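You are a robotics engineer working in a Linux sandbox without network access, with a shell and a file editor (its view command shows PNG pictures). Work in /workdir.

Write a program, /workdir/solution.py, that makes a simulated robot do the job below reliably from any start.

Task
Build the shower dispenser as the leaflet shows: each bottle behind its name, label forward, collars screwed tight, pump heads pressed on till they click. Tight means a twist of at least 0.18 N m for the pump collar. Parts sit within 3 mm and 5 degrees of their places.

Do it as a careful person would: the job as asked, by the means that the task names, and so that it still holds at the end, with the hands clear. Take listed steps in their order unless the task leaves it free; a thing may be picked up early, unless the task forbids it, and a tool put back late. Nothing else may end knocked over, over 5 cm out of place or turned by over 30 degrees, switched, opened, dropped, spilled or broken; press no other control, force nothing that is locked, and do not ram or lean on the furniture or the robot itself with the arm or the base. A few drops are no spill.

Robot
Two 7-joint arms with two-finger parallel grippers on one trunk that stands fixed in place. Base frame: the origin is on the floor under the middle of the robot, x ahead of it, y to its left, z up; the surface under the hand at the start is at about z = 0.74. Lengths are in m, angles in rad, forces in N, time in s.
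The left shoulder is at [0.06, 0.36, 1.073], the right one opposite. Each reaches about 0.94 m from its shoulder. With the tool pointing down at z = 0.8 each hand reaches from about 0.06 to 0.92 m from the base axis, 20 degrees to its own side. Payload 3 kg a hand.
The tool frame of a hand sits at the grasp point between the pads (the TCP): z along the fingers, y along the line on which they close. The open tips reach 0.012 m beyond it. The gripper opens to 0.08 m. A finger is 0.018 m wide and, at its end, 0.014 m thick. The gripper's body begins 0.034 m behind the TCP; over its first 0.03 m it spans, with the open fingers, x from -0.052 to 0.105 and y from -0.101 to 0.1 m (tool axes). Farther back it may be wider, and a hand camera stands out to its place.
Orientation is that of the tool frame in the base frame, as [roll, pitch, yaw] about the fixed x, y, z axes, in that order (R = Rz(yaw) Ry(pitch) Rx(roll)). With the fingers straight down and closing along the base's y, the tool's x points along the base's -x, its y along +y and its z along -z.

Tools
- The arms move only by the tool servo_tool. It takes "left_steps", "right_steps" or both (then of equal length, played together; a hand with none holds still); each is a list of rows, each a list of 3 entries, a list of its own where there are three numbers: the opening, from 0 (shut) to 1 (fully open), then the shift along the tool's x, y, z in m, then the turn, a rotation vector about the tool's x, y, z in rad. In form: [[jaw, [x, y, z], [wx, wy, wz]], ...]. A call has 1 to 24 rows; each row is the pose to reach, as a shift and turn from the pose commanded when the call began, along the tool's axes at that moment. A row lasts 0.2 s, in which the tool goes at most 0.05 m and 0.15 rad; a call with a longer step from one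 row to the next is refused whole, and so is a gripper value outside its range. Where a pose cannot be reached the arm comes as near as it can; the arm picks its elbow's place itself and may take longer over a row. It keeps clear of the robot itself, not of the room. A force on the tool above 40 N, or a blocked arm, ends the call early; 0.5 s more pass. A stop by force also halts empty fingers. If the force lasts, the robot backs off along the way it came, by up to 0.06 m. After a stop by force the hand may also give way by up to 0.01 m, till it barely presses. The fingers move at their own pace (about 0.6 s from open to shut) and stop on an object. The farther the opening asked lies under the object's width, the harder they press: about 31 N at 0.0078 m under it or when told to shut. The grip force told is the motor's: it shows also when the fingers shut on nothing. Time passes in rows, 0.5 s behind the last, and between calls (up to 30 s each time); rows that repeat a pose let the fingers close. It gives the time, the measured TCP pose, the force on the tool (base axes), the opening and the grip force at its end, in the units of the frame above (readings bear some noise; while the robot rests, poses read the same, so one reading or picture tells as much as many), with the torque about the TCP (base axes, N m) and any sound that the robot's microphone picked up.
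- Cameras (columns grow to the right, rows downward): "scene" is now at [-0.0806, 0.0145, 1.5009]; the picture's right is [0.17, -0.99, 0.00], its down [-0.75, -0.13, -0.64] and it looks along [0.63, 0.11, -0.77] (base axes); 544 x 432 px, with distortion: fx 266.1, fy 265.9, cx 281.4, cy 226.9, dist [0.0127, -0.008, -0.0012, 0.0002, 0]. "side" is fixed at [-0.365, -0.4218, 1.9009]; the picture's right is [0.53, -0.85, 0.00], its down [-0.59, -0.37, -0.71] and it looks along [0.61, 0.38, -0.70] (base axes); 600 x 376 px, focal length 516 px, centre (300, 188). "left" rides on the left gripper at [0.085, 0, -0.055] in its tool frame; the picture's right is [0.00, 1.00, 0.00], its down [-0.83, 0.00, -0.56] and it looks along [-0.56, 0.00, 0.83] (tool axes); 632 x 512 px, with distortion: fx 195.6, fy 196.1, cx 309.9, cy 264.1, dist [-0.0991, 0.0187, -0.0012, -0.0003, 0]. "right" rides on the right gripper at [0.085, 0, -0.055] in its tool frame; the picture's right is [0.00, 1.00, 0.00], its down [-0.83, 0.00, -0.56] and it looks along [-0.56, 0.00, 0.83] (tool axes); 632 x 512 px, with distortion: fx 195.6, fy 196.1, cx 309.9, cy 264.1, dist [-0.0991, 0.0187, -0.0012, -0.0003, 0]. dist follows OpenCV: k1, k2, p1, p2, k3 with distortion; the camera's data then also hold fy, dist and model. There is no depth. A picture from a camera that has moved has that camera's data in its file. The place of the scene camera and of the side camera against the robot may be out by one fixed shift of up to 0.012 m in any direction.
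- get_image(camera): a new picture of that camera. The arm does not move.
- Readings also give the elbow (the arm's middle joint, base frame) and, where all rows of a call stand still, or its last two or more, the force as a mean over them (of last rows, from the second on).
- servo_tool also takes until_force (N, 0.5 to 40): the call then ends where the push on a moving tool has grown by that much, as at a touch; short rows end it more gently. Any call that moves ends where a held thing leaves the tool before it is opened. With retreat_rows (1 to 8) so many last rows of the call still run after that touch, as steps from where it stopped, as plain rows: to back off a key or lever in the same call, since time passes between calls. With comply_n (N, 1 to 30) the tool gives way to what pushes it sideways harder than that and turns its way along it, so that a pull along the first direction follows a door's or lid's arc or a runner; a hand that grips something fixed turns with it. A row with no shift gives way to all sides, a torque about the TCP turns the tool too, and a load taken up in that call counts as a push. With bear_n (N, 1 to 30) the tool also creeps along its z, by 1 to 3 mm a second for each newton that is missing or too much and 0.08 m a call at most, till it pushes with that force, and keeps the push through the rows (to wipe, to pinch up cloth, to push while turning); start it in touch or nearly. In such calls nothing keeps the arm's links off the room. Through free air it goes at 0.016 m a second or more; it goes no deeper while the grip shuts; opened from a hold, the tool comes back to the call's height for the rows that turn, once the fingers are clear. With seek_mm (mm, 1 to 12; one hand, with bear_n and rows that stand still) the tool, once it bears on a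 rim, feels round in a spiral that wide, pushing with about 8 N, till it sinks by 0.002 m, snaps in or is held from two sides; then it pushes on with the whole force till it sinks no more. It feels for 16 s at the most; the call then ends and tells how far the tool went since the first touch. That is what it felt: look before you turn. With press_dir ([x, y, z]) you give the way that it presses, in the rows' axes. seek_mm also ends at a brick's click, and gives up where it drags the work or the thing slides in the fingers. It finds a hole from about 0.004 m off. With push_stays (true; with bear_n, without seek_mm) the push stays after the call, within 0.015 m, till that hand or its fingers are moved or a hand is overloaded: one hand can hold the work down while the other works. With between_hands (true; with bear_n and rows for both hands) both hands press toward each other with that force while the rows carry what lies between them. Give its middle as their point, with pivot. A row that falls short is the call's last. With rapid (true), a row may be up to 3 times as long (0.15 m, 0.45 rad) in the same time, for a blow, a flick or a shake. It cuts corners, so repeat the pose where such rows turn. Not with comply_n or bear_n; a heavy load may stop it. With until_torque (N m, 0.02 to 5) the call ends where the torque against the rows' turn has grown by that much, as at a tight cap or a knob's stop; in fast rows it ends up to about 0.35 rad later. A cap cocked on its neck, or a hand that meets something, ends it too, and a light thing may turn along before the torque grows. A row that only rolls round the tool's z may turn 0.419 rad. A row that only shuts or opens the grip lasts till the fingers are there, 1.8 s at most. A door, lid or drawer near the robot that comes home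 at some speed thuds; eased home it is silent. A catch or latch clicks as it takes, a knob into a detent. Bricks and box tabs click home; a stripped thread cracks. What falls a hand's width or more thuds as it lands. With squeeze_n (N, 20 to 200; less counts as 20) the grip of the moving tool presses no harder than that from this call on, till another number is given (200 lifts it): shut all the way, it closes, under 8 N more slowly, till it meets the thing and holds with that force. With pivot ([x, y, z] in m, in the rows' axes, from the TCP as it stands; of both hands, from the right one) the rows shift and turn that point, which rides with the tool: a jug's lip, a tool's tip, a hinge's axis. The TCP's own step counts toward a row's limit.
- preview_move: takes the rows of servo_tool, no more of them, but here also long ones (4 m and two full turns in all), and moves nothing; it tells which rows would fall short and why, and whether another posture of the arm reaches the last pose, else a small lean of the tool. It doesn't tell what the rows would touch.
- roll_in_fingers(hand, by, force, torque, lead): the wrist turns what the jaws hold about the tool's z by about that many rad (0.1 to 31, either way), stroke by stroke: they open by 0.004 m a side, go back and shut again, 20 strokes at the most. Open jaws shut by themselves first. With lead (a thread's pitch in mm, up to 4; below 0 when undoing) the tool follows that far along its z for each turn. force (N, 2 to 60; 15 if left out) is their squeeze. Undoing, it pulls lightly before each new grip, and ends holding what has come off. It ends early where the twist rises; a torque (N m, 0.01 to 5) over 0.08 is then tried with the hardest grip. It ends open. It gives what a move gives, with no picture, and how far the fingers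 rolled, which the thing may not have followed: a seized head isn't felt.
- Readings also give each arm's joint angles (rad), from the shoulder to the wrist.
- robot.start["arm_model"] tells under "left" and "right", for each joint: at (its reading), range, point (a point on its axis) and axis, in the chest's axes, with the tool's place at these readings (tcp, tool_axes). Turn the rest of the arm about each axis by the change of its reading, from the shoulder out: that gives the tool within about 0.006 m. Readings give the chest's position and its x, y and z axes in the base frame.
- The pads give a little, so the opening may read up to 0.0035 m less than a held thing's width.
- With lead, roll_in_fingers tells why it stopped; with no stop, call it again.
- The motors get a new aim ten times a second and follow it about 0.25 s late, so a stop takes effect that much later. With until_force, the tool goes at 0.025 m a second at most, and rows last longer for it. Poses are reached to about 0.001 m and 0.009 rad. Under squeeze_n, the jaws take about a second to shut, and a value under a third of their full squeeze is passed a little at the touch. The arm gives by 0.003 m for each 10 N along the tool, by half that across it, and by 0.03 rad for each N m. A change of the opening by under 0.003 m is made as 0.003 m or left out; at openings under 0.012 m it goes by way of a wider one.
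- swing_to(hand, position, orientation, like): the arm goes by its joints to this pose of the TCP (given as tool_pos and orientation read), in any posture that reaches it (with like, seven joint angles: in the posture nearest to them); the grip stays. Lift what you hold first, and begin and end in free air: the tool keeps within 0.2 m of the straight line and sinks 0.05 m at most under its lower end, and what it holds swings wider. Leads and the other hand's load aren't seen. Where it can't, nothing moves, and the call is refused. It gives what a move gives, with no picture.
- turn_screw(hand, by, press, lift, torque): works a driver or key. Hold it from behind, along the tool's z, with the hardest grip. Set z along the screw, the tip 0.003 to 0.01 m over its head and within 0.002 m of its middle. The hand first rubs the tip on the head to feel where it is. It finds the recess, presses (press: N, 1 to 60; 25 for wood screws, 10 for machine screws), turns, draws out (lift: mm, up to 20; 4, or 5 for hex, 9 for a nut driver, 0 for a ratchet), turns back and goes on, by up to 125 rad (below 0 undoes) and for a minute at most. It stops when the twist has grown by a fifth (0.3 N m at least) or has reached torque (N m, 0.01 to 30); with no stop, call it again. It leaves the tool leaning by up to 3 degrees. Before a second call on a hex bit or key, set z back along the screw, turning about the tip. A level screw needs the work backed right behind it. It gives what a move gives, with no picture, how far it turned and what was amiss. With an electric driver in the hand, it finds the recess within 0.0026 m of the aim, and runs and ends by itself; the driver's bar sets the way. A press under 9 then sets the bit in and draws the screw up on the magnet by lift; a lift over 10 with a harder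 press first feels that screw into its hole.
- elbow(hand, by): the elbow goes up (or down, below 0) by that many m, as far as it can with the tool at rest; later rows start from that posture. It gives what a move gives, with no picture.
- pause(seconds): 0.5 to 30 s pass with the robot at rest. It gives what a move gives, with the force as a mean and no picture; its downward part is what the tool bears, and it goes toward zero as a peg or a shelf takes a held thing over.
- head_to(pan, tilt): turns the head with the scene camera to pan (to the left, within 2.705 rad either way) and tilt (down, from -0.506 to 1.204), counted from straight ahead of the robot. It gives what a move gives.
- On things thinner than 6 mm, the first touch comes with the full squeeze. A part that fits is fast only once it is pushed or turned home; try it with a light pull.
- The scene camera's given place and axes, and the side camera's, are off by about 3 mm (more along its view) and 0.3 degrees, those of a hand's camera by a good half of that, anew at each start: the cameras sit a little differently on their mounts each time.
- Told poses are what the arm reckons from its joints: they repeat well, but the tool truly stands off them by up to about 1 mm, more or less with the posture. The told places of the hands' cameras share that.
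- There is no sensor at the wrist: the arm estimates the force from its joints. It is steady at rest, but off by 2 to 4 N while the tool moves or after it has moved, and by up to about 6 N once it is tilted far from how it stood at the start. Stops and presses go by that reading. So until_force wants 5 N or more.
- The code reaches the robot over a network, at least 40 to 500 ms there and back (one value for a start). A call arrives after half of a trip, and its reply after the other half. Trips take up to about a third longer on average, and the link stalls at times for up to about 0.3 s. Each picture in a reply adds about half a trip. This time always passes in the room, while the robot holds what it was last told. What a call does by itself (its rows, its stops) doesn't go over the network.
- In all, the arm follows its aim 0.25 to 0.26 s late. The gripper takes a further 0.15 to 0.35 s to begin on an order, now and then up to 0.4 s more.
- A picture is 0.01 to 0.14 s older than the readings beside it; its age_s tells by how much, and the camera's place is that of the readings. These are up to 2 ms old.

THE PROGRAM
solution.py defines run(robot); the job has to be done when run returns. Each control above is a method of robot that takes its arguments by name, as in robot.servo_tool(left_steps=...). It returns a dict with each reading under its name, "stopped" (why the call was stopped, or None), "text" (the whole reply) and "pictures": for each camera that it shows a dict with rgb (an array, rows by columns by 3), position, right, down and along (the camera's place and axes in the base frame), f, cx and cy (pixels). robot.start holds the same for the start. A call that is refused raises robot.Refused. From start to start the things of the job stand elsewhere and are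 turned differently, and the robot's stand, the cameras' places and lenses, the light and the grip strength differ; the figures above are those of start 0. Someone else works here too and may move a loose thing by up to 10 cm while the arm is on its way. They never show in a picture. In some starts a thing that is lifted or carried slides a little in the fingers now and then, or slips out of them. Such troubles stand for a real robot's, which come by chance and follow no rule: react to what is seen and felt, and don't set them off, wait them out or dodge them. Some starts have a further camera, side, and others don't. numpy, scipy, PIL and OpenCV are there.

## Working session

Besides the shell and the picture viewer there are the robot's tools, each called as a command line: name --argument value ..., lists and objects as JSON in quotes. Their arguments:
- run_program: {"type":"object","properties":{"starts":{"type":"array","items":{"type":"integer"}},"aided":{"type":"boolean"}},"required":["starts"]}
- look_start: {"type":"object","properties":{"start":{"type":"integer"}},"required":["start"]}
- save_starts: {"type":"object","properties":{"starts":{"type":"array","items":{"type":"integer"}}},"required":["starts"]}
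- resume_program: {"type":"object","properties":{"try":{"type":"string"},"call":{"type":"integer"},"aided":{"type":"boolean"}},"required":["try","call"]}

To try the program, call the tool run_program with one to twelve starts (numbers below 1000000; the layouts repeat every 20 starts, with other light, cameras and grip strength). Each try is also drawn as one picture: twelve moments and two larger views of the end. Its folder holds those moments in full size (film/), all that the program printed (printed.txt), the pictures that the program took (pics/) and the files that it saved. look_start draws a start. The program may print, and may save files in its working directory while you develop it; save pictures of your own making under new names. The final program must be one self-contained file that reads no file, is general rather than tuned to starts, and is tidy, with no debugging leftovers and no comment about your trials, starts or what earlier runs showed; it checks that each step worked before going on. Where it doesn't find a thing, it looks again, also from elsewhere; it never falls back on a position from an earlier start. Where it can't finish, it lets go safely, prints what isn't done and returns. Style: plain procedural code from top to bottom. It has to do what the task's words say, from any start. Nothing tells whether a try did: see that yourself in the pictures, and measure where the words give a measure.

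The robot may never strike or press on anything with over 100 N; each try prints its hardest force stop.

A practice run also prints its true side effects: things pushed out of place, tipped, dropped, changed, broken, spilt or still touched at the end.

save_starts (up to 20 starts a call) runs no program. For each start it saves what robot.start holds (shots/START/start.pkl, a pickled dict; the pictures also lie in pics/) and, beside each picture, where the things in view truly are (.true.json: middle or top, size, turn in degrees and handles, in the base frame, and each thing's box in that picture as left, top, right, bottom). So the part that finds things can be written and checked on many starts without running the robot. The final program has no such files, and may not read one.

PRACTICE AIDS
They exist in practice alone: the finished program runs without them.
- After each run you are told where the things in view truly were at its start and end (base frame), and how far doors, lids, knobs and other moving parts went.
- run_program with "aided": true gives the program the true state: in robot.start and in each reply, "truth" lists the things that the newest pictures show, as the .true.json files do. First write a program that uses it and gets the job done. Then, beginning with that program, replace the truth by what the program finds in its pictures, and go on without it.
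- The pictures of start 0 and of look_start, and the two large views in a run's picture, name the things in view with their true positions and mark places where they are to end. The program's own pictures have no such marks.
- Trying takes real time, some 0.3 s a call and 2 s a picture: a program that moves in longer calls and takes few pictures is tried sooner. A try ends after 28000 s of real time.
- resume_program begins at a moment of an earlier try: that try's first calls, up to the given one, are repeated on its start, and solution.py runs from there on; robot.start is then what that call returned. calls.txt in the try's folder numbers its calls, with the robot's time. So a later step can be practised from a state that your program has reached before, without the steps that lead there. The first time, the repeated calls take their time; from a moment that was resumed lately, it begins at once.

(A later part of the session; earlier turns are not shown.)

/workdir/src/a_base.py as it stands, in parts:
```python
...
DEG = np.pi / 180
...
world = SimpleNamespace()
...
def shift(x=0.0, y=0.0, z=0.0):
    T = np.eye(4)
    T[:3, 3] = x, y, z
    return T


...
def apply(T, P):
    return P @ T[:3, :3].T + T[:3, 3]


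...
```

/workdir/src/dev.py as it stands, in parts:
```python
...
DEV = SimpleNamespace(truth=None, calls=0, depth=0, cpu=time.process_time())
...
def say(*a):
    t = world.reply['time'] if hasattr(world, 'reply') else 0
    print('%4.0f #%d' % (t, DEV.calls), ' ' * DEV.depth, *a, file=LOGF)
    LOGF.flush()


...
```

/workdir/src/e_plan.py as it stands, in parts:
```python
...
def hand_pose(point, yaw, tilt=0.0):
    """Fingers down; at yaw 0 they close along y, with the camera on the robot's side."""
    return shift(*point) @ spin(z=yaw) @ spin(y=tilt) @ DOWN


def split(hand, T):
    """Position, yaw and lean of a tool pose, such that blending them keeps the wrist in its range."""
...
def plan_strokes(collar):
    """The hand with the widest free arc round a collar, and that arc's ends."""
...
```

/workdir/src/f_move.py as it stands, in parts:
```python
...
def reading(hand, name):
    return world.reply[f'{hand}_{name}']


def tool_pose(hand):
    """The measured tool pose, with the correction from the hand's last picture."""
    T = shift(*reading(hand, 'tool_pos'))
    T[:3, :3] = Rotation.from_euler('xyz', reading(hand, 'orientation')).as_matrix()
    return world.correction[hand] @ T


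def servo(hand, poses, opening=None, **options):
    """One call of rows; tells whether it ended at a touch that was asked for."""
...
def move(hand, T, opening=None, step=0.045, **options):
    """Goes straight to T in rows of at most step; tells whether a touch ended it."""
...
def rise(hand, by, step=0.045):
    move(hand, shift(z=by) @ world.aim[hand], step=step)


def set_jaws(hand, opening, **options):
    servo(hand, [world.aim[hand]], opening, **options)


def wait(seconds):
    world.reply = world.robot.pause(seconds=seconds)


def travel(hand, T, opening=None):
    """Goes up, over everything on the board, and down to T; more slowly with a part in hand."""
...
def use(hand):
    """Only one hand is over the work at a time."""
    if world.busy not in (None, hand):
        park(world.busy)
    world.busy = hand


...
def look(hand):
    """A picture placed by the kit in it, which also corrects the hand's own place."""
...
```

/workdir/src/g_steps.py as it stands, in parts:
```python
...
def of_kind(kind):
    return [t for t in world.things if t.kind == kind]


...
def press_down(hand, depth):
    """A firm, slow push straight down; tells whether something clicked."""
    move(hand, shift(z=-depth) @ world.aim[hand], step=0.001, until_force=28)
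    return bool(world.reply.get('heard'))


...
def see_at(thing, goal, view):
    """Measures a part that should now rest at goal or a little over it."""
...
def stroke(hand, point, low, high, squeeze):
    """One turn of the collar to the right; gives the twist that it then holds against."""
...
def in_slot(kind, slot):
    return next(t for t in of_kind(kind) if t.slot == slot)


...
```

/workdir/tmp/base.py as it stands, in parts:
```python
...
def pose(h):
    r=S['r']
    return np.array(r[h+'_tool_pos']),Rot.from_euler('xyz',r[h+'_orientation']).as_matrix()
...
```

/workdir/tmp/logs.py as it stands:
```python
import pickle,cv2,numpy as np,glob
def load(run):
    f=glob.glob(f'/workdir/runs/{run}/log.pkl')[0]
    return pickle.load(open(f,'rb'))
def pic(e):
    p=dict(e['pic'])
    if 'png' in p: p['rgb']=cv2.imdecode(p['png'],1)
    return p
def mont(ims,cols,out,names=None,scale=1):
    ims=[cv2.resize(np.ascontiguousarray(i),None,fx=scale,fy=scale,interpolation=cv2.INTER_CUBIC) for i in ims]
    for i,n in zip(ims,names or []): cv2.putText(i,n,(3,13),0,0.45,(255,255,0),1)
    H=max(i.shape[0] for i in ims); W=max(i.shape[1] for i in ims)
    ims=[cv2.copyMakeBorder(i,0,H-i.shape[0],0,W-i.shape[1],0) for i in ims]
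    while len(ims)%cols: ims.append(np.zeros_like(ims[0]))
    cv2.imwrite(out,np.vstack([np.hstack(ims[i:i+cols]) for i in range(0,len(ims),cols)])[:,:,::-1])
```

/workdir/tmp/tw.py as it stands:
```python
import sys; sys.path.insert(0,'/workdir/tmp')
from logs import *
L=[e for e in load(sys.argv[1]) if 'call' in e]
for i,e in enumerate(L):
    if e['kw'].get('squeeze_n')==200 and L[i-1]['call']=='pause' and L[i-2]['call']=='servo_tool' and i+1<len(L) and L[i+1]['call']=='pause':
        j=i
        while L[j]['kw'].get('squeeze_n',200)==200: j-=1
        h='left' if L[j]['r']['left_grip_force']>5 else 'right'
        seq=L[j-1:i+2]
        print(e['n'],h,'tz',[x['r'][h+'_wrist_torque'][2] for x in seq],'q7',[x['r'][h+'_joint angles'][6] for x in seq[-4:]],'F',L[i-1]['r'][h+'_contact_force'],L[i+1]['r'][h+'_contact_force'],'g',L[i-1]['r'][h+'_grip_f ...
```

```bash
cd /workdir/tmp; cat > q.py <<'EOF'
from logs import *
import collections
for e in load('015_start2'):
    if 'call' in e and e['n'] in (520,522): print({k:v for k,v in e['r'].items() if not k.startswith(('left','right_','chest'))})
for run in ('014_start1','014_start2'):
    c=collections.Counter(k for e in load(run) if 'call' in e for k in e['r']); print(c)
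EOF
python3 q.py; cat > e1.py <<'EOF'
def tilt_now(h):
    look(h); say('TRUTH',[(t['centre'],t['yaw'],t['tilt'],t['foot_top_z']) for t in DEV.truth if t['name']=='pump head' and t['centre'][2]>0.8 or 'caddy' in t['name']])
def experiment(robot):
    head=max(of_kind('head'),key=lambda t:t.pose[2,3])
    h='left'; use(h)
    touch=hand_pose(apply(head.pose,np.array([-0.001,0,0.03])),0)
    travel(h,shift(z=0.05)@touch,0.05); tilt_now(h)
    for dx in (0,0):
        move(h,shift(z=0.03)@touch,0); move(h,shift(z=0.006)@touch)
        press_down(h,0.023); wait(0.5); say(reading(h,'contact_force'))
        rise(h,0.04); set_jaws(h,0.05); tilt_now(h)
    collar=in_slot('collar',1); use('right')
    hand, low, high = plan_strokes(collar); use(hand)
    height = world.kit[2, 3] + 0.131
    travel(hand, hand_pose((*collar.pose[:2, 3], height + 0.045), high), 0.046)
    see_at(collar, collar.pose, look(hand))
    point = np.r_[collar.pose[:2, 3], height]
    for s in (22,22,22,28,28,28,200,200,200):
        stroke(hand,point,low,high,s); tilt_now(hand)
EOF
cd ..; python3 tmp/resume.py 014_start2 516 tmp/e1.py
```

```text
{'stopped': None, 'time': 871.9, 'right hand out of reach, approached as far as the arm can': 'row 4 (row 4: the arm is stretched; short by 0.002 m and 0.157 rad)', "right joints allow a turn about the tool's z of": [1.396, -4.363], 'head pan, tilt': [0.03, 0.742]}
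{'stopped': None, 'time': 875.6, 'right hand out of reach, approached as far as the arm can': 'row 10 (row 10: the arm is stretched; short by 0.003 m and 0.0 rad)', "right joints allow a turn about the tool's z of": [1.396, -4.363], 'head pan, tilt': [0.03, 0.742]}
Counter({'stopped': 526, 'time': 442, 'left_tool_pos': 442, 'left_orientation': 442, 'left_contact_force': 442, 'left_wrist_torque': 442, 'left_opening': 442, 'left_grip_force': 442, 'left_joint angles': 442, 'left_elbow': 442, 'right_tool_pos': 442, 'right_orientation': 442, 'right_contact_force': 442, 'right_wrist_torque': 442, 'right_opening': 442, 'right_grip_force': 442, 'right_joint angles': 442, 'right_elbow': 442, 'chest position': 442, 'chest axes': 442, 'head pan, tilt': 442, "right joints allow a turn about the tool's z of": 224, 'left_mean force': 215, 'right_mean force': 215, "left joints allow a turn about the tool's z of": 89, 'taken': 84, 'stopped in row 1 (right hand)': 6, 'heard': 3, 'stopped in row 1 (left hand)': 2, 'stopped in row 2 (right hand)': 2, 'stopped in row 6 (left hand)': 1, 'the right forearm leant on something, up to 6 N': 1})
Counter({'stopped': 564, 'time': 476, 'left_tool_pos': 476, 'left_orientation': 476, 'left_contact_force': 476, 'left_wrist_torque': 476, 'left_opening': 476, 'left_grip_force': 476, 'left_joint angles': 476, 'left_elbow': 476, 'right_tool_pos': 476, 'right_orientation': 476, 'right_contact_force': 476, 'right_wrist_torque': 476, 'right_opening': 476, 'right_grip_force': 476, 'right_joint angles': 476, 'right_elbow': 476, 'chest position': 476, 'chest axes': 476, 'head pan, tilt': 476, 'left_mean force': 227, 'right_mean force': 227, "right joints allow a turn about the tool's z of": 188, "left joints allow a turn about the tool's z of": 150, 'taken': 88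, 'stopped in row 1 (right hand)': 9, 'stopped in row 1 (left hand)': 4, 'heard': 3, 'stopped in row 2 (right hand)': 2, 'the right tool went since the first touch': 1})
```

resume_program --try "014_start2" --call 516 --aided true

```text
start 2: the program ran to its end; ended at 1040 s after 110 calls; force stops 0; side effects: none; picture: runs/016_start2/film.png
truly, at the start (base frame, m): locking bar middle [0.62, 0.05, 0.764], turned -90.0 degrees; square shampoo bottle middle [0.72, 0.3, 0.81], turned -90.0 degrees; dispenser pump middle [0.82, -0.13, 0.808], turned -90.0 degrees; square conditioner bottle middle [0.82, 0.23, 0.81], turned -90.0 degrees; dispenser pump middle [0.82, -0.19, 0.808], turned -90.0 degrees; square shower gel bottle middle [0.832, 0.355, 0.81], turned 2.0 degrees; dispenser pump middle [0.82, -0.25, 0.808], turned -90.0 degrees; pump collar middle [0.73, -0.125, 0.759], turned -90.0 degrees; pump head middle [0.636, -0.125, 0.761], turned -90.0 degrees; pump collar middle [0.739, -0.184, 0.759], turned -84.0 degrees; pump head middle [0.636, -0.191, 0.761], turned -90.0 degrees; pump collar middle [0.739, -0.274, 0.759], turned -63.0 degrees; pump head middle [0.636, -0.257, 0.761], turned -90.0 degrees; letter box lock of flat 6 middle [0.492, -0.56, 1.115], turned to 0.0 degrees (shut 0.0, open 90.0); letter flap of flat 8 middle [0.592, -0.546, 1.04], turned to -0.0 degrees (shut 0.0, open 80.0); letter box door of flat 6 middle [0.592, -0.546, 1.132], turned to 0.0 degrees (shut 0.0, open 88.0)
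truly, at the end (base frame, m): locking bar middle [0.759, 0.05, 0.858], turned -91.0 degrees; square shampoo bottle middle [0.761, 0.118, 0.817], turned -91.0 degrees; dispenser pump middle [0.761, 0.119, 0.851], turned -94.0 degrees; square conditioner bottle middle [0.759, 0.05, 0.817], turned -92.0 degrees; dispenser pump middle [0.759, 0.051, 0.851], turned -91.0 degrees; square shower gel bottle middle [0.759, -0.018, 0.817], turned -91.0 degrees; dispenser pump middle [0.759, -0.018, 0.851], turned -102.0 degrees; pump collar middle [0.759, -0.018, 0.873], turned -95.0 degrees; pump head middle [0.636, -0.125, 0.761], turned -90.0 degrees; pump collar middle [0.759, 0.05, 0.873], turned -51.0 degrees; pump head middle [0.636, -0.191, 0.761], turned -90.0 degrees; pump collar middle [0.761, 0.118, 0.873], turned -69.0 degrees; pump head middle [0.752, 0.118, 0.904], turned -89.0 degrees; dispenser caddy middle [0.759, 0.05, 0.817], turned -91.0 degrees; grey work board middle [0.73, 0.05, 0.786], turned -90.0 degrees; letter flap of flat 8 middle [0.592, -0.546, 1.04], turned to -0.0 degrees (shut 0.0, open 80.0)
truly, parts that move: letter box lock of flat 6 turns from 0 (shut) to 90 (open) degrees: 0 at the start, 0 to 0 on the way, 0 at the end; letter flap of flat 8 turns from 0 (shut) to 80 (open) degrees: -0 at the start, -0 to -0 on the way, -0 at the end; letter box door of flat 6 turns from 0 (shut) to 88 (open) degrees: 0 at the start, 0 to 0 on the way, 0 at the end; letter box door of flat 8 turns from 0 (shut) to 88 (open) degrees: 0 at the start, 0 to 0 on the way, 0 at the end
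```

```bash
cd /workdir; cat runs/016_start2/log.txt | cut -c1-200; python3 tmp/tw.py 016_start2
```

```text
 877 #522  TRUTH [([0.752, 0.119, 0.904], -89.0, 8, [0.892, 0.915]), ([0.759, 0.05, 0.817], -91.0, 0, [0.752, 0.883])]
 886 #525  pressed False [-1.1, -0.1, 25.6] (1.1 69.6 156.3 y180 l180.0)
 887 #526  [-1.1, -0.3, 25.6]
 891 #530  TRUTH [([0.752, 0.119, 0.904], -89.0, 0, [0.895, 0.913]), ([0.759, 0.05, 0.817], -91.0, 0, [0.752, 0.883])]
 899 #533  pressed False [-3.7, 0.7, 25.6] (1.1 69.6 156.3 y180 l180.0)
 901 #534  [-3.8, 0.6, 25.7]
 905 #538  TRUTH [([0.752, 0.118, 0.904], -89.0, 0, [0.895, 0.913]), ([0.759, 0.05, 0.817], -91.0, 0, [0.752, 0.883])]
 914 #545  seen (-0.6 0.4 114.1 y65 l0.1) err [-0.6  0.4 -1.4] y26 true tilt 0
 925 #552  stroke 115 squeeze 22 twist 0.140
 926 #554  TRUTH [([0.752, 0.118, 0.904], -89.0, 0, [0.895, 0.913]), ([0.759, 0.05, 0.817], -91.0, 0, [0.752, 0.883])]
 939 #561  stroke 115 squeeze 22 twist 0.040
 940 #563  TRUTH [([0.752, 0.118, 0.904], -89.0, 0, [0.895, 0.913]), ([0.759, 0.05, 0.817], -91.0, 0, [0.752, 0.883])]
 954 #570  stroke 115 squeeze 22 twist 0.100
 955 #572  TRUTH [([0.752, 0.118, 0.904], -89.0, 0, [0.895, 0.913]), ([0.759, 0.05, 0.817], -91.0, 0, [0.752, 0.883])]
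 968 #579  stroke 115 squeeze 28 twist 0.050
 969 #581  TRUTH [([0.752, 0.118, 0.904], -89.0, 0, [0.895, 0.913]), ([0.759, 0.05, 0.817], -91.0, 0, [0.752, 0.883])]
 982 #588  stroke 115 squeeze 28 twist 0.250
 983 #590  TRUTH [([0.752, 0.118, 0.904], -89.0, 0, [0.895, 0.913]), ([0.759, 0.05, 0.817], -91.0, 0, [0.752, 0.883])]
 996 #597  stroke 115 squeeze 28 twist 0.030
 997 #599  TRUTH [([0.752, 0.118, 0.904], -89.0, 0, [0.895, 0.913]), ([0.759, 0.05, 0.817], -91.0, 0, [0.752, 0.883])]
1010 #606  stroke 115 squeeze 200 twist 0.170
1012 #608  TRUTH [([0.752, 0.118, 0.904], -89.0, 0, [0.895, 0.913]), ([0.759, 0.05, 0.817], -91.0, 0, [0.752, 0.883])]
1024 #615  stroke 115 squeeze 200 twist 0.160
1026 #617  TRUTH [([0.752, 0.118, 0.904], -89.0, 0, [0.895, 0.913]), ([0.759, 0.05, 0.817], -91.0, 0, [0.752, 0.883])]
1038 #624  stroke 115 squeeze 200 twist 0.120
1040 #626  TRUTH [([0.752, 0.118, 0.904], -89.0, 0, [0.895, 0.913]), ([0.759, 0.05, 0.817], -91.0, 0, [0.752, 0.883])]
1040 #626  END cpu 1
551 left tz [0.1, 0.06, 0.09, 0.2, 0.15, 0.0, 0.01] q7 [-1.897, -1.897, -1.899, -1.899] F [-1.6, -2.9, -0.8] [-0.7, -2.9, 0.3] g 20.7
560 left tz [-0.02, 0.0, 0.0, 0.1, 0.04, 0.01, 0.0] q7 [-1.894, -1.892, -1.89, -1.89] F [1.0, -1.7, 1.2] [0.5, -1.8, 1.0] g 20.4
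569 left tz [-0.01, 0.0, 0.02, 0.21, 0.17, 0.06, 0.07] q7 [-1.897, -1.897, -1.897, -1.897] F [0.1, -2.7, -0.3] [-0.3, -2.6, -0.3] g 20.1
578 left tz [-0.05, 0.01, 0.0, 0.07, 0.03, -0.03, -0.02] q7 [-1.894, -1.894, -1.901, -1.901] F [-1.7, -1.7, -1.2] [-1.6, -1.4, -1.4] g 27.5
587 left tz [0.01, -0.01, 0.0, 0.22, 0.19, -0.07, -0.06] q7 [-1.883, -1.881, -1.888, -1.888] F [0.1, -1.7, -0.2] [0.6, -2.3, -0.2] g 27.4
596 left tz [0.11, 0.08, 0.07, 0.18, 0.13, 0.11, 0.1] q7 [-1.894, -1.894, -1.899, -1.899] F [-1.7, -2.3, -0.5] [-1.3, -1.1, 0.0] g 27.6Traceback (most recent call last):
  File "/workdir/tmp/tw.py", line 10, in <module>
    print(e['n'],h,'tz',[x['r'][h+'_wrist_torque'][2] for x in seq],'q7',[x['r'][h+'_joint angles'][6] for x in seq[-4:]],'F',L[i-1]['r'][h+'_contact_force'],L[i+1]['r'][h+'_contact_force'],'g',L[i-1]['r'][h+'_grip_force'])
                         ~~~~~~^^^^^^^^^^^^^^^^^^^
KeyError: 'left_wrist_torque'
```

```bash
cd /workdir; cat > tmp/e2.py <<'EOF'
def cyaw(h):
    look(h); return [(t['yaw'],t['centre'][2]) for t in DEV.truth if t['name']=='pump collar' and abs(t['centre'][1]-world.kit[1,3])<.01 or 'caddy' in t['name']]
def tz(h): return reading(h,'wrist_torque')[2]
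def experiment(robot):
    collar=in_slot('collar',1)
    h, low, high = plan_strokes(collar); use(h); high=low+120*DEG
    point = np.r_[collar.pose[:2, 3], world.kit[2, 3] + 0.130]
    travel(h, hand_pose(point+[0,0,.045], high), 0.046)
    for i in range(13):
        sq=28 if i<10 else 21
        move(h, hand_pose(point, high), 0.042)
        set_jaws(h,0,squeeze_n=sq); a=tz(h)
        y=high; out=[]
        for d,n in ((4,2),(4,4),(8,2)):
            servo(h,[hand_pose(point,y-d*DEG*(k+1)/n) for k in range(n)]); y-=d*DEG; out.append(tz(h))
        set_jaws(h,0.042); b=tz(h); set_jaws(h,0); c=tz(h)
        st=move(h,hand_pose(point,low+10*DEG),until_torque=0.3) if 0 else None
        try:
            servo(h,[hand_pose(point,y+(low+10*DEG-y)*(k+1)/12) for k in range(12)],until_torque=0.3)
        except Trouble: pass
        went=(y-split(h,tool_pose(h))[3])/DEG; d=tz(h); why=world.reply['stopped']
        y=split(h,world.aim[h])[3]
        servo(h,[hand_pose(point,y-5*DEG*(k+1)/3) for k in range(3)]); e=tz(h)
        set_jaws(h,0.042,squeeze_n=200); f=tz(h)
        say(i,'probe',a,out,b,c,'| went %.0f'%went,d,'slow',e,'open',f,'twist %.2f %.2f'%(out[-1]-b,e-f),(why or '')[:150],cyaw(h))
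    for tq in (0.2,0.3,0.5):
        move(h, hand_pose(point, high-40*DEG), 0.042)
        r=robot.roll_in_fingers(hand=h,by=0.6,force=25,torque=tq,lead=0.1); world.reply=r
        say('ROLL',tq,{k:v for k,v in r.items() if not k.startswith(('left_','right_','chest','head','text','truth'))},'%.0f'%((split(h,tool_pose(h))[3]-high)/DEG),cyaw(h))
    rise(h,0.05)
EOF
python3 tmp/resume.py 014_start2 341 tmp/e2.py
```

```text
(no output)
```

resume_program --try "014_start2" --call 341 --aided true

```text
start 2: the program ran to its end; ended at 863 s after 173 calls; force stops 0; side effects: none; picture: runs/017_start2/film.png
truly, at the start (base frame, m): locking bar middle [0.62, 0.05, 0.764], turned -90.0 degrees; square shampoo bottle middle [0.72, 0.3, 0.81], turned -90.0 degrees; dispenser pump middle [0.82, -0.13, 0.808], turned -90.0 degrees; square conditioner bottle middle [0.82, 0.23, 0.81], turned -90.0 degrees; dispenser pump middle [0.82, -0.19, 0.808], turned -90.0 degrees; square shower gel bottle middle [0.832, 0.355, 0.81], turned 2.0 degrees; dispenser pump middle [0.82, -0.25, 0.808], turned -90.0 degrees; pump collar middle [0.73, -0.125, 0.759], turned -90.0 degrees; pump head middle [0.636, -0.125, 0.761], turned -90.0 degrees; pump collar middle [0.739, -0.184, 0.759], turned -84.0 degrees; pump head middle [0.636, -0.191, 0.761], turned -90.0 degrees; pump collar middle [0.739, -0.274, 0.759], turned -63.0 degrees; pump head middle [0.636, -0.257, 0.761], turned -90.0 degrees; letter box lock of flat 6 middle [0.492, -0.56, 1.115], turned to 0.0 degrees (shut 0.0, open 90.0); letter flap of flat 8 middle [0.592, -0.546, 1.04], turned to -0.0 degrees (shut 0.0, open 80.0); letter box door of flat 6 middle [0.592, -0.546, 1.132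], turned to 0.0 degrees (shut 0.0, open 88.0)
truly, at the end (base frame, m): locking bar middle [0.76, 0.049, 0.858], turned -90.0 degrees; square shampoo bottle middle [0.76, 0.118, 0.817], turned -92.0 degrees; dispenser pump middle [0.76, 0.118, 0.851], turned -95.0 degrees; square conditioner bottle middle [0.76, 0.05, 0.817], turned -92.0 degrees; dispenser pump middle [0.761, 0.05, 0.851], turned -88.0 degrees; square shower gel bottle middle [0.76, -0.018, 0.817], turned -91.0 degrees; dispenser pump middle [0.76, -0.019, 0.851], turned -90.0 degrees; pump collar middle [0.73, -0.125, 0.759], turned -90.0 degrees; pump head middle [0.636, -0.125, 0.761], turned -90.0 degrees; pump collar middle [0.76, 0.05, 0.873], turned -37.0 degrees; pump head middle [0.636, -0.191, 0.761], turned -90.0 degrees; pump collar middle [0.76, 0.118, 0.873], turned -70.0 degrees; pump head middle [0.636, -0.257, 0.761], turned -90.0 degrees; dispenser caddy middle [0.76, 0.05, 0.817], turned -90.0 degrees; grey work board middle [0.73, 0.05, 0.786], turned -90.0 degrees; letter flap of flat 8 middle [0.592, -0.546, 1.04], turned to -0.0 degrees (shut 0.0, open 80.0)
truly, parts that move: letter box lock of flat 6 turns from 0 (shut) to 90 (open) degrees: 0 at the start, 0 to 0 on the way, 0 at the end; letter flap of flat 8 turns from 0 (shut) to 80 (open) degrees: -0 at the start, -0 to -0 on the way, -0 at the end; letter box door of flat 6 turns from 0 (shut) to 88 (open) degrees: 0 at the start, 0 to 0 on the way, 0 at the end; letter box door of flat 7 turns from 0 (shut) to 88 (open) degrees: 0 at the start, 0 to 0 on the way, 0 at the end; letter box door of flat 8 turns from 0 (shut) to 88 (open) degrees: 0 at the start, 0 to 0 on the way, 0 at the end
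```

```bash
cd /workdir; cat runs/017_start2/log.txt | cut -c1-520
```

```text
 598 #357  0 probe -0.03 [0.02, 0.04, 0.06] 0.04 0.04 | went 94 0.14 slow 0.12 open 0.09 twist 0.02 0.03  [(-138.0, 0.878), (-90.0, 0.817)]
 618 #369  1 probe 0.0 [0.04, 0.13, 0.08] 0.04 0.04 | went 94 0.12 slow 0.08 open 0.04 twist 0.04 0.04  [(107.0, 0.877), (-90.0, 0.817)]
 639 #381  2 probe 0.02 [0.08, 0.2, 0.07] 0.04 0.03 | went 94 0.12 slow 0.12 open 0.08 twist 0.03 0.04  [(-8.0, 0.876), (-90.0, 0.817)]
 661 #393  3 probe 0.05 [0.12, 0.02, 0.05] 0.04 0.05 | went 94 0.04 slow 0.17 open 0.06 twist 0.01 0.11  [(-123.0, 0.875), (-90.0, 0.817)]
 682 #405  4 probe 0.03 [-0.05, 0.16, 0.03] 0.04 0.07 | went 94 0.09 slow 0.1 open 0.11 twist -0.01 -0.01  [(123.0, 0.874), (-90.0, 0.817)]
 703 #417  5 probe 0.05 [0.09, 0.0, 0.08] 0.08 0.09 | went 94 0.07 slow 0.09 open 0.07 twist 0.00 0.02  [(10.0, 0.873), (-90.0, 0.817)]
 716 #425  STOP stopped in row 4 (left hand): the torque grew by the amount asked; the commanded pose is now the measured one
 718 #425  TROUBLE stopped in row 4 (left hand): the torque grew by the amount asked; the commanded pose is now the measured one
 722 #429  6 probe 0.05 [0.05, 0.09, 0.01] 0.0 0.02 | went 25 0.0 slow 0.5 open 0.08 twist 0.01 0.42 stopped in row 4 (left hand): the torque grew by the amount asked; the commanded pose is now the measured one [(-34.0, 0.873), (-90.0, 0.817)]
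 732 #437  STOP stopped in row 2 (left hand): the torque grew by the amount asked; the commanded pose is now the measured one
 733 #437  TROUBLE stopped in row 2 (left hand): the torque grew by the amount asked; the commanded pose is now the measured one
 738 #441  7 probe 0.06 [0.18, 0.19, 0.47] 0.08 0.08 | went 1 0.02 slow 0.33 open 0.08 twist 0.39 0.25 stopped in row 2 (left hand): the torque grew by the amount asked; the commanded pose is now the measured one [(-35.0, 0.873), (-90.0, 0.817)]
 748 #449  STOP stopped in row 2 (left hand): the torque grew by the amount asked; the commanded pose is now the measured one
 749 #449  TROUBLE stopped in row 2 (left hand): the torque grew by the amount asked; the commanded pose is now the measured one
 753 #453  8 probe 0.0 [0.18, 0.13, 0.67] 0.19 0.21 | went 2 0.05 slow 0.4 open -0.01 twist 0.48 0.41 stopped in row 2 (left hand): the torque grew by the amount asked; the commanded pose is now the measured one [(-37.0, 0.873), (-90.0, 0.817)]
 763 #461  STOP stopped in row 2 (left hand): the torque grew by the amount asked; the commanded pose is now the measured one
 764 #461  TROUBLE stopped in row 2 (left hand): the torque grew by the amount asked; the commanded pose is now the measured one
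 769 #465  9 probe 0.18 [0.23, 0.14, 0.4] 0.14 0.16 | went 2 0.15 slow 0.44 open 0.09 twist 0.26 0.35 stopped in row 2 (left hand): the torque grew by the amount asked; the commanded pose is now the measured one [(-37.0, 0.873), (-90.0, 0.817)]
 779 #473  STOP stopped in row 2 (left hand): the torque grew by the amount asked; the commanded pose is now the measured one
 780 #473  TROUBLE stopped in row 2 (left hand): the torque grew by the amount asked; the commanded pose is now the measured one
 784 #477  10 probe 0.1 [0.32, 0.18, 0.41] -0.02 -0.01 | went 2 0.01 slow 0.42 open 0.05 twist 0.43 0.37 stopped in row 2 (left hand): the torque grew by the amount asked; the commanded pose is now the measured one [(-37.0, 0.873), (-90.0, 0.817)]
 795 #485  STOP stopped in row 2 (left hand): the torque grew by the amount asked; the commanded pose is now the measured one
 796 #485  TROUBLE stopped in row 2 (left hand): the torque grew by the amount asked; the commanded pose is now the measured one
 800 #489  11 probe 0.01 [0.2, 0.19, 0.36] 0.09 0.11 | went 2 0.02 slow 0.29 open -0.02 twist 0.27 0.31 stopped in row 2 (left hand): the torque grew by the amount asked; the commanded pose is now the measured one [(-37.0, 0.873), (-90.0, 0.817)]
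 811 #497  STOP stopped in row 2 (left hand): the torque grew by the amount asked; the commanded pose is now the measured one
 812 #497  TROUBLE stopped in row 2 (left hand): the torque grew by the amount asked; the commanded pose is now the measured one
 816 #501  12 probe 0.01 [0.19, 0.2, 0.4] 0.03 0.02 | went 2 -0.04 slow 0.26 open 0.14 twist 0.37 0.12 stopped in row 2 (left hand): the torque grew by the amount asked; the commanded pose is now the measured one [(-37.0, 0.873), (-90.0, 0.817)]
 818 #503  STOP the twist at the wrist rose to the torque asked for
 833 #505  ROLL 0.2 {'stopped': 'the twist at the wrist rose to the torque asked for', 'time': 831.8, 'fingers rolled': 0.035, 'strokes': 2, 'pictures': {}} -48 [(-34.0, 0.873), (-90.0, 0.817)]
 835 #507  STOP the twist at the wrist rose to the torque asked for
 850 #509  ROLL 0.3 {'stopped': 'the twist at the wrist rose to the torque asked for', 'time': 848.9, 'fingers rolled': 0.035, 'strokes': 2, 'pictures': {}} -47 [(-35.0, 0.873), (-90.0, 0.817)]
 861 #513  ROLL 0.5 {'stopped': None, 'time': 859.8, 'fingers rolled': 0.593, 'strokes': 1, 'pictures': {}} -74 [(-37.0, 0.873), (-90.0, 0.817)]
 863 #514  END cpu 2
```

```bash
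cd /workdir/tmp; cat > q.py <<'EOF'
from logs import *
L=[e for e in load('014_start1') if 'call' in e and 'time' in e['r']]
for i,e in enumerate(L):
    if any('leant' in k for k in e['r']):
        for x in L[i-2:i+4]: r=x['r']; print(x['n'],x['call'],r['time'],r['right_tool_pos'],r['right_orientation'],r['right_elbow'],r['right_joint angles'],[(k,v) for k,v in r.items() if 'leant' in k])
import numpy as np,os
for run in ['014_start1','014_start2']+[os.path.basename(os.path.dirname(f)) for f in sorted(glob.glob('/workdir/runs/013*/log.pkl'))]:
    A=load(run); K=[t for e in A if 'pic' in e for t in e['truth'] if t['name']=='locking bar'][0]['centre']; K=np.array([K[0]+.14,K[1],0])
    L=[e for e in A if 'call' in e and 'time' in e['r']]
    R=np.array([e['r']['right_elbow'] for e in L]); Q=np.array([e['r']['left_elbow'] for e in L])
    print(run,K[:2].round(2),'right elbow min',(R[R[:,1].argmin()]-K).round(3),'left max',(Q[Q[:,1].argmax()]-K).round(3),[(e['r']['time'],k) for e in L for k in e['r'] if 'leant' in k or 'reach' in k])
EOF
python3 q.py
```

```text
175 servo_tool 252.7 [0.6101, 0.1499, 0.9411] [-3.141, 0.0, -2.01] [0.2969, -0.2021, 1.2329] [0.471, 0.82, 0.414, 1.234, -0.326, 1.15, -0.232] []
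176 pause 254.0 [0.6098, 0.1501, 0.941] [3.141, 0.0, -2.009] [0.2969, -0.2021, 1.2329] [0.473, 0.82, 0.414, 1.234, -0.326, 1.152, -0.232] []
178 servo_tool 256.2 [0.6692, -0.1501, 0.9296] [3.136, 0.002, -2.095] [0.273, -0.3301, 1.3192] [0.0, 0.475, 0.365, 1.826, -0.206, 0.881, -0.586] [('the right forearm leant on something, up to 6 N', '')]
179 servo_tool 257.0 [0.67, -0.1502, 0.8977] [3.138, 0.0, -2.095] [0.285, -0.329, 1.3071] [0.014, 0.527, 0.347, 1.833, -0.232, 0.826, -0.571] []
180 pause 258.3 [0.669, -0.1496, 0.8979] [3.138, 0.0, -2.095] [0.285, -0.3289, 1.308] [0.014, 0.524, 0.347, 1.836, -0.232, 0.824, -0.569] []
182 servo_tool 261.1 [0.6703, -0.1498, 0.8478] [3.138, 0.0, -2.095] [0.305, -0.3251, 1.286] [0.037, 0.614, 0.318, 1.831, -0.267, 0.74, -0.548] []
014_start1 [0.61 0.15] right elbow min [-0.551 -0.498  1.399] left max [-0.33   0.229  1.313] [(256.2, 'the right forearm leant on something, up to 6 N')]
014_start2 [0.76 0.05] right elbow min [-0.437 -0.425  1.266] left max [-0.451  0.313  1.284] []
013_start28 [0.66 0.  ] right elbow min [-0.596 -0.378  1.399] left max [-0.414  0.354  1.342] []
013_start29 [ 0.56 -0.05] right elbow min [-0.595 -0.42   1.365] left max [-0.504  0.397  1.399] []
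013_start30 [0.66 0.15] right elbow min [-0.59  -0.499  1.399] left max [-0.353  0.241  1.284] []
013_start31 [0.66 0.1 ] right elbow min [-0.573 -0.448  1.398] left max [-0.362  0.288  1.295] []
013_start32 [0.61 0.05] right elbow min [-0.576 -0.445  1.397] left max [-0.606  0.313  1.395] []
013_start33 [0.71 0.05] right elbow min [-0.647 -0.403  1.4  ] left max [-0.433  0.327  1.317] []
013_start34 [0.61 0.05] right elbow min [-0.58  -0.434  1.397] left max [-0.605  0.322  1.395] []
013_start35 [0.66 0.05] right elbow min [-0.587 -0.407  1.399] left max [-0.422  0.314  1.347] []
013_start37 [0.61 0.  ] right elbow min [-0.583 -0.419  1.393] left max [-0.39   0.348  1.357] []
013_start38 [ 0.61 -0.05] right elbow min [-0.607 -0.299  1.394] left max [-0.393  0.382  1.358] []
013_start40 [0.56 0.1 ] right elbow min [-0.51  -0.568  1.381] left max [-0.4    0.263  1.384] []
013_start44 [0.76 0.  ] right elbow min [-0.421 -0.404  1.236] left max [-0.414  0.382  1.229] []
```

```bash
cd /workdir/tmp; head -40 t9.py; echo ------; head -30 t8.py
```

```text
from h import *
MOUNT=pickle.load(open('mount.pkl','rb'))
def grip_frame(tool,pose):
    y=tool[:3,1]; x=np.cross(y,pose[:3,2]); x/=norm(x); F=np.eye(4); F[:3,:3]=np.array([x,y,np.cross(x,y)]).T
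    F[:3,3]=pose[:3,3]+pose[:3,2]*((tool[:3,3]-pose[:3,3])@pose[:3,2]); return F
ST={}
for s in (28,29,31,32,33,34,35,37,40):
    L=load(f'013_start{s}'); K=world.kit=kit_true(L); world.mount=MOUNT[s]
    for e in L:
        if 'pic' not in e: continue
        k,_,tag=e['tag'].partition(' ')
        if k not in SHAPES or tag not in('hover','around','lifted','near'): continue
        world.things=true_things(e['truth']); v=mk(e); align(v); sh=SHAPES[k]
        t=min([t for t in world.things if t.kind==k],key=lambda t:norm(t.pose[:2,3]-e['T'][:2,3])+.3*abs(t.pose[2,3]+sh['edges'][:,2].max()-e['T'][2,3]))
        bl=blockers_for(t)
        if tag=='hover': hv=v; continue
        if tag=='around':
            p,su,ln=fit(sh,t.pose,[hv,v],bl,t.pose,[.003,.003,.0003,1e-3,1e-3,.1]); G=inv(v['tool'])@p
            F=grip_frame(v['tool'],p); G=shift(y=-(inv(v['tool'])@F)[1,3])@G
            ST.setdefault((k,'around'),[]).append(np.r_[untwist(inv(t.pose)@p)*1000,su]); continue
        p0=v['tool']@G; F=grip_frame(v['tool'],p0); yaw=k in('bottle','head')
        pt,st,ln=fit(sh,p0,[v],bl,F,[.0007,.0002,.0003,.003,.006,.02 if yaw else .003 if k=='bar' else 1e-5])
        turns=[shift(*-F[:3,3])@F@spin(y=a)@spin(z=b)@inv(F)@p0 for a in span(15*DEG,3*DEG) for b in(span(20*DEG,5*DEG) if yaw else[0])]
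        C=search(sh,turns,apply(F,grid(span(.004,.001),[0],np.arange(-.01,.0031,.001))),[v],3,.002)
        pl,sl,_=max([fit(sh,c,[v],bl,grip_frame(v['tool'],c),[.002,.0003,.002,.005,.06,.1 if yaw else .003 if k=='bar' else 1e-5]) for c in [p0]+C],key=lambda f:f[1])
        d=lambda p:untwist(inv(F)@p@inv(p0)@F)*1000
        slid=sl>st+.05; p=pl if slid else pt; err=(p[:3,3]-t.pose[:3,3])*1000
        if not slid: ST.setdefault((k,'tight'),[]).append(np.r_[d(pt),st]); ST.setdefault((k,'loose'),[]).append(np.r_[d(pl),sl])
        if slid or t.tilt>1 or abs(err).max()>1.5 or st<.45: print(s,e['tag'],'tight %.2f'%st,d(pt).round(1),'loose %.2f'%sl,d(pl).round(1),'err',err.round(1),'yaw err %.0f'%(wrap(yaw_of(p)-yaw_of(t.pose))/DEG*(k in('bottle','bar','head'))),'tilt %.0f/%d'%(lean_of(p)/DEG,t.tilt))
for k,x in ST.items(): print(k,'mean',np.mean(x,0),'sd',np.std(x,0),'min support %.2f'%np.min(x,0)[-1])
------
from h import *
MOUNT=pickle.load(open('mount.pkl','rb'))
def colour(P,views,blockers):
    px=[sample(v['smooth'],pixels(v,apply(inv(camera_of(v)),P[in_sight(P,v,blockers)]))[None])[0]/v['mat'] for v in views if in_sight(P,v,blockers).any()]
    return np.log(np.vstack(px)+.01) if px else np.zeros((1,3))
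CORE={'bottle':grid(span(.012,.012),span(.015,.015),[.01,.025,.085,.09]),'collar':grid(span(.009,.003),span(.009,.003),[.005]),'head':grid(span(.005,.0025),span(.005,.0025),[.006])}
for s in (28,29,31,32,33,34,35,37,40):
    L=load(f'013_start{s}'); K=world.kit=kit_true(L); world.mount=MOUNT[s]
    for k,h,yaws in(('bottle','left',range(0,180,15)),('collar','right',[0]),('head','right',range(0,360,15))):
        Es=[e for e in L if 'pic' in e and e['hand']==h and e['tag'].startswith('survey')][:3]
        tr=true_things(Es[0]['truth']); world.things=[t for t in tr if t.kind in('bottle','bar') and h=='right']
        V=[mk(e) for e in Es]
        for v in V:
            align(v); P=apply(K,grid(np.arange(-.17,.12,.02),span(.32,.02),[0])); P=P[in_sight(P,v,blockers_for(None))]
            v['mat']=np.median(sample(v['smooth'],pixels(v,apply(inv(camera_of(v)),P))[None])[0],0)
        t0=time.time(); spots=apply(K,grid(np.arange(-.18,.125,.004),SIDE[h]*np.arange(-.03,.345,.004),[0]))
        C=search(SHAPES[k],[spin(z=y*DEG) for y in yaws],spots,V,10,.012); t1=time.time(); out=[]
        for p in C:
            p,su,ln=fit(SHAPES[k],p,V,blockers_for(None),p,[.004,.004,1e-5,1e-5,1e-5,.2],COARSE)
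            t=min([t for t in tr if t.kind==k],key=lambda t:norm(t.pose[:3,3]-p[:3,3])); d=norm(t.pose[:3,3]-p[:3,3])*1000
            dy=wrap((yaw_of(p)-yaw_of(t.pose))*(2 if k=='bottle' else 1))/DEG/(2 if k=='bottle' else 1)
            c=np.median(colour(apply(p,CORE[k]),V,blockers_for(None)),0)
            out.append(('T%.1f'%d+('/%.0f'%dy if k!='collar' else '') if d<4 else 'f')+':%.2f'%su+('(%.1f %.1f %.1f)'%(c.mean(),c[0]-c[1],c[2]-c[1]) if d<4 or su>.33 else ''))
        print(s,k,'%.1f %.1f'%(t1-t0,time.time()-t1),*out)
```

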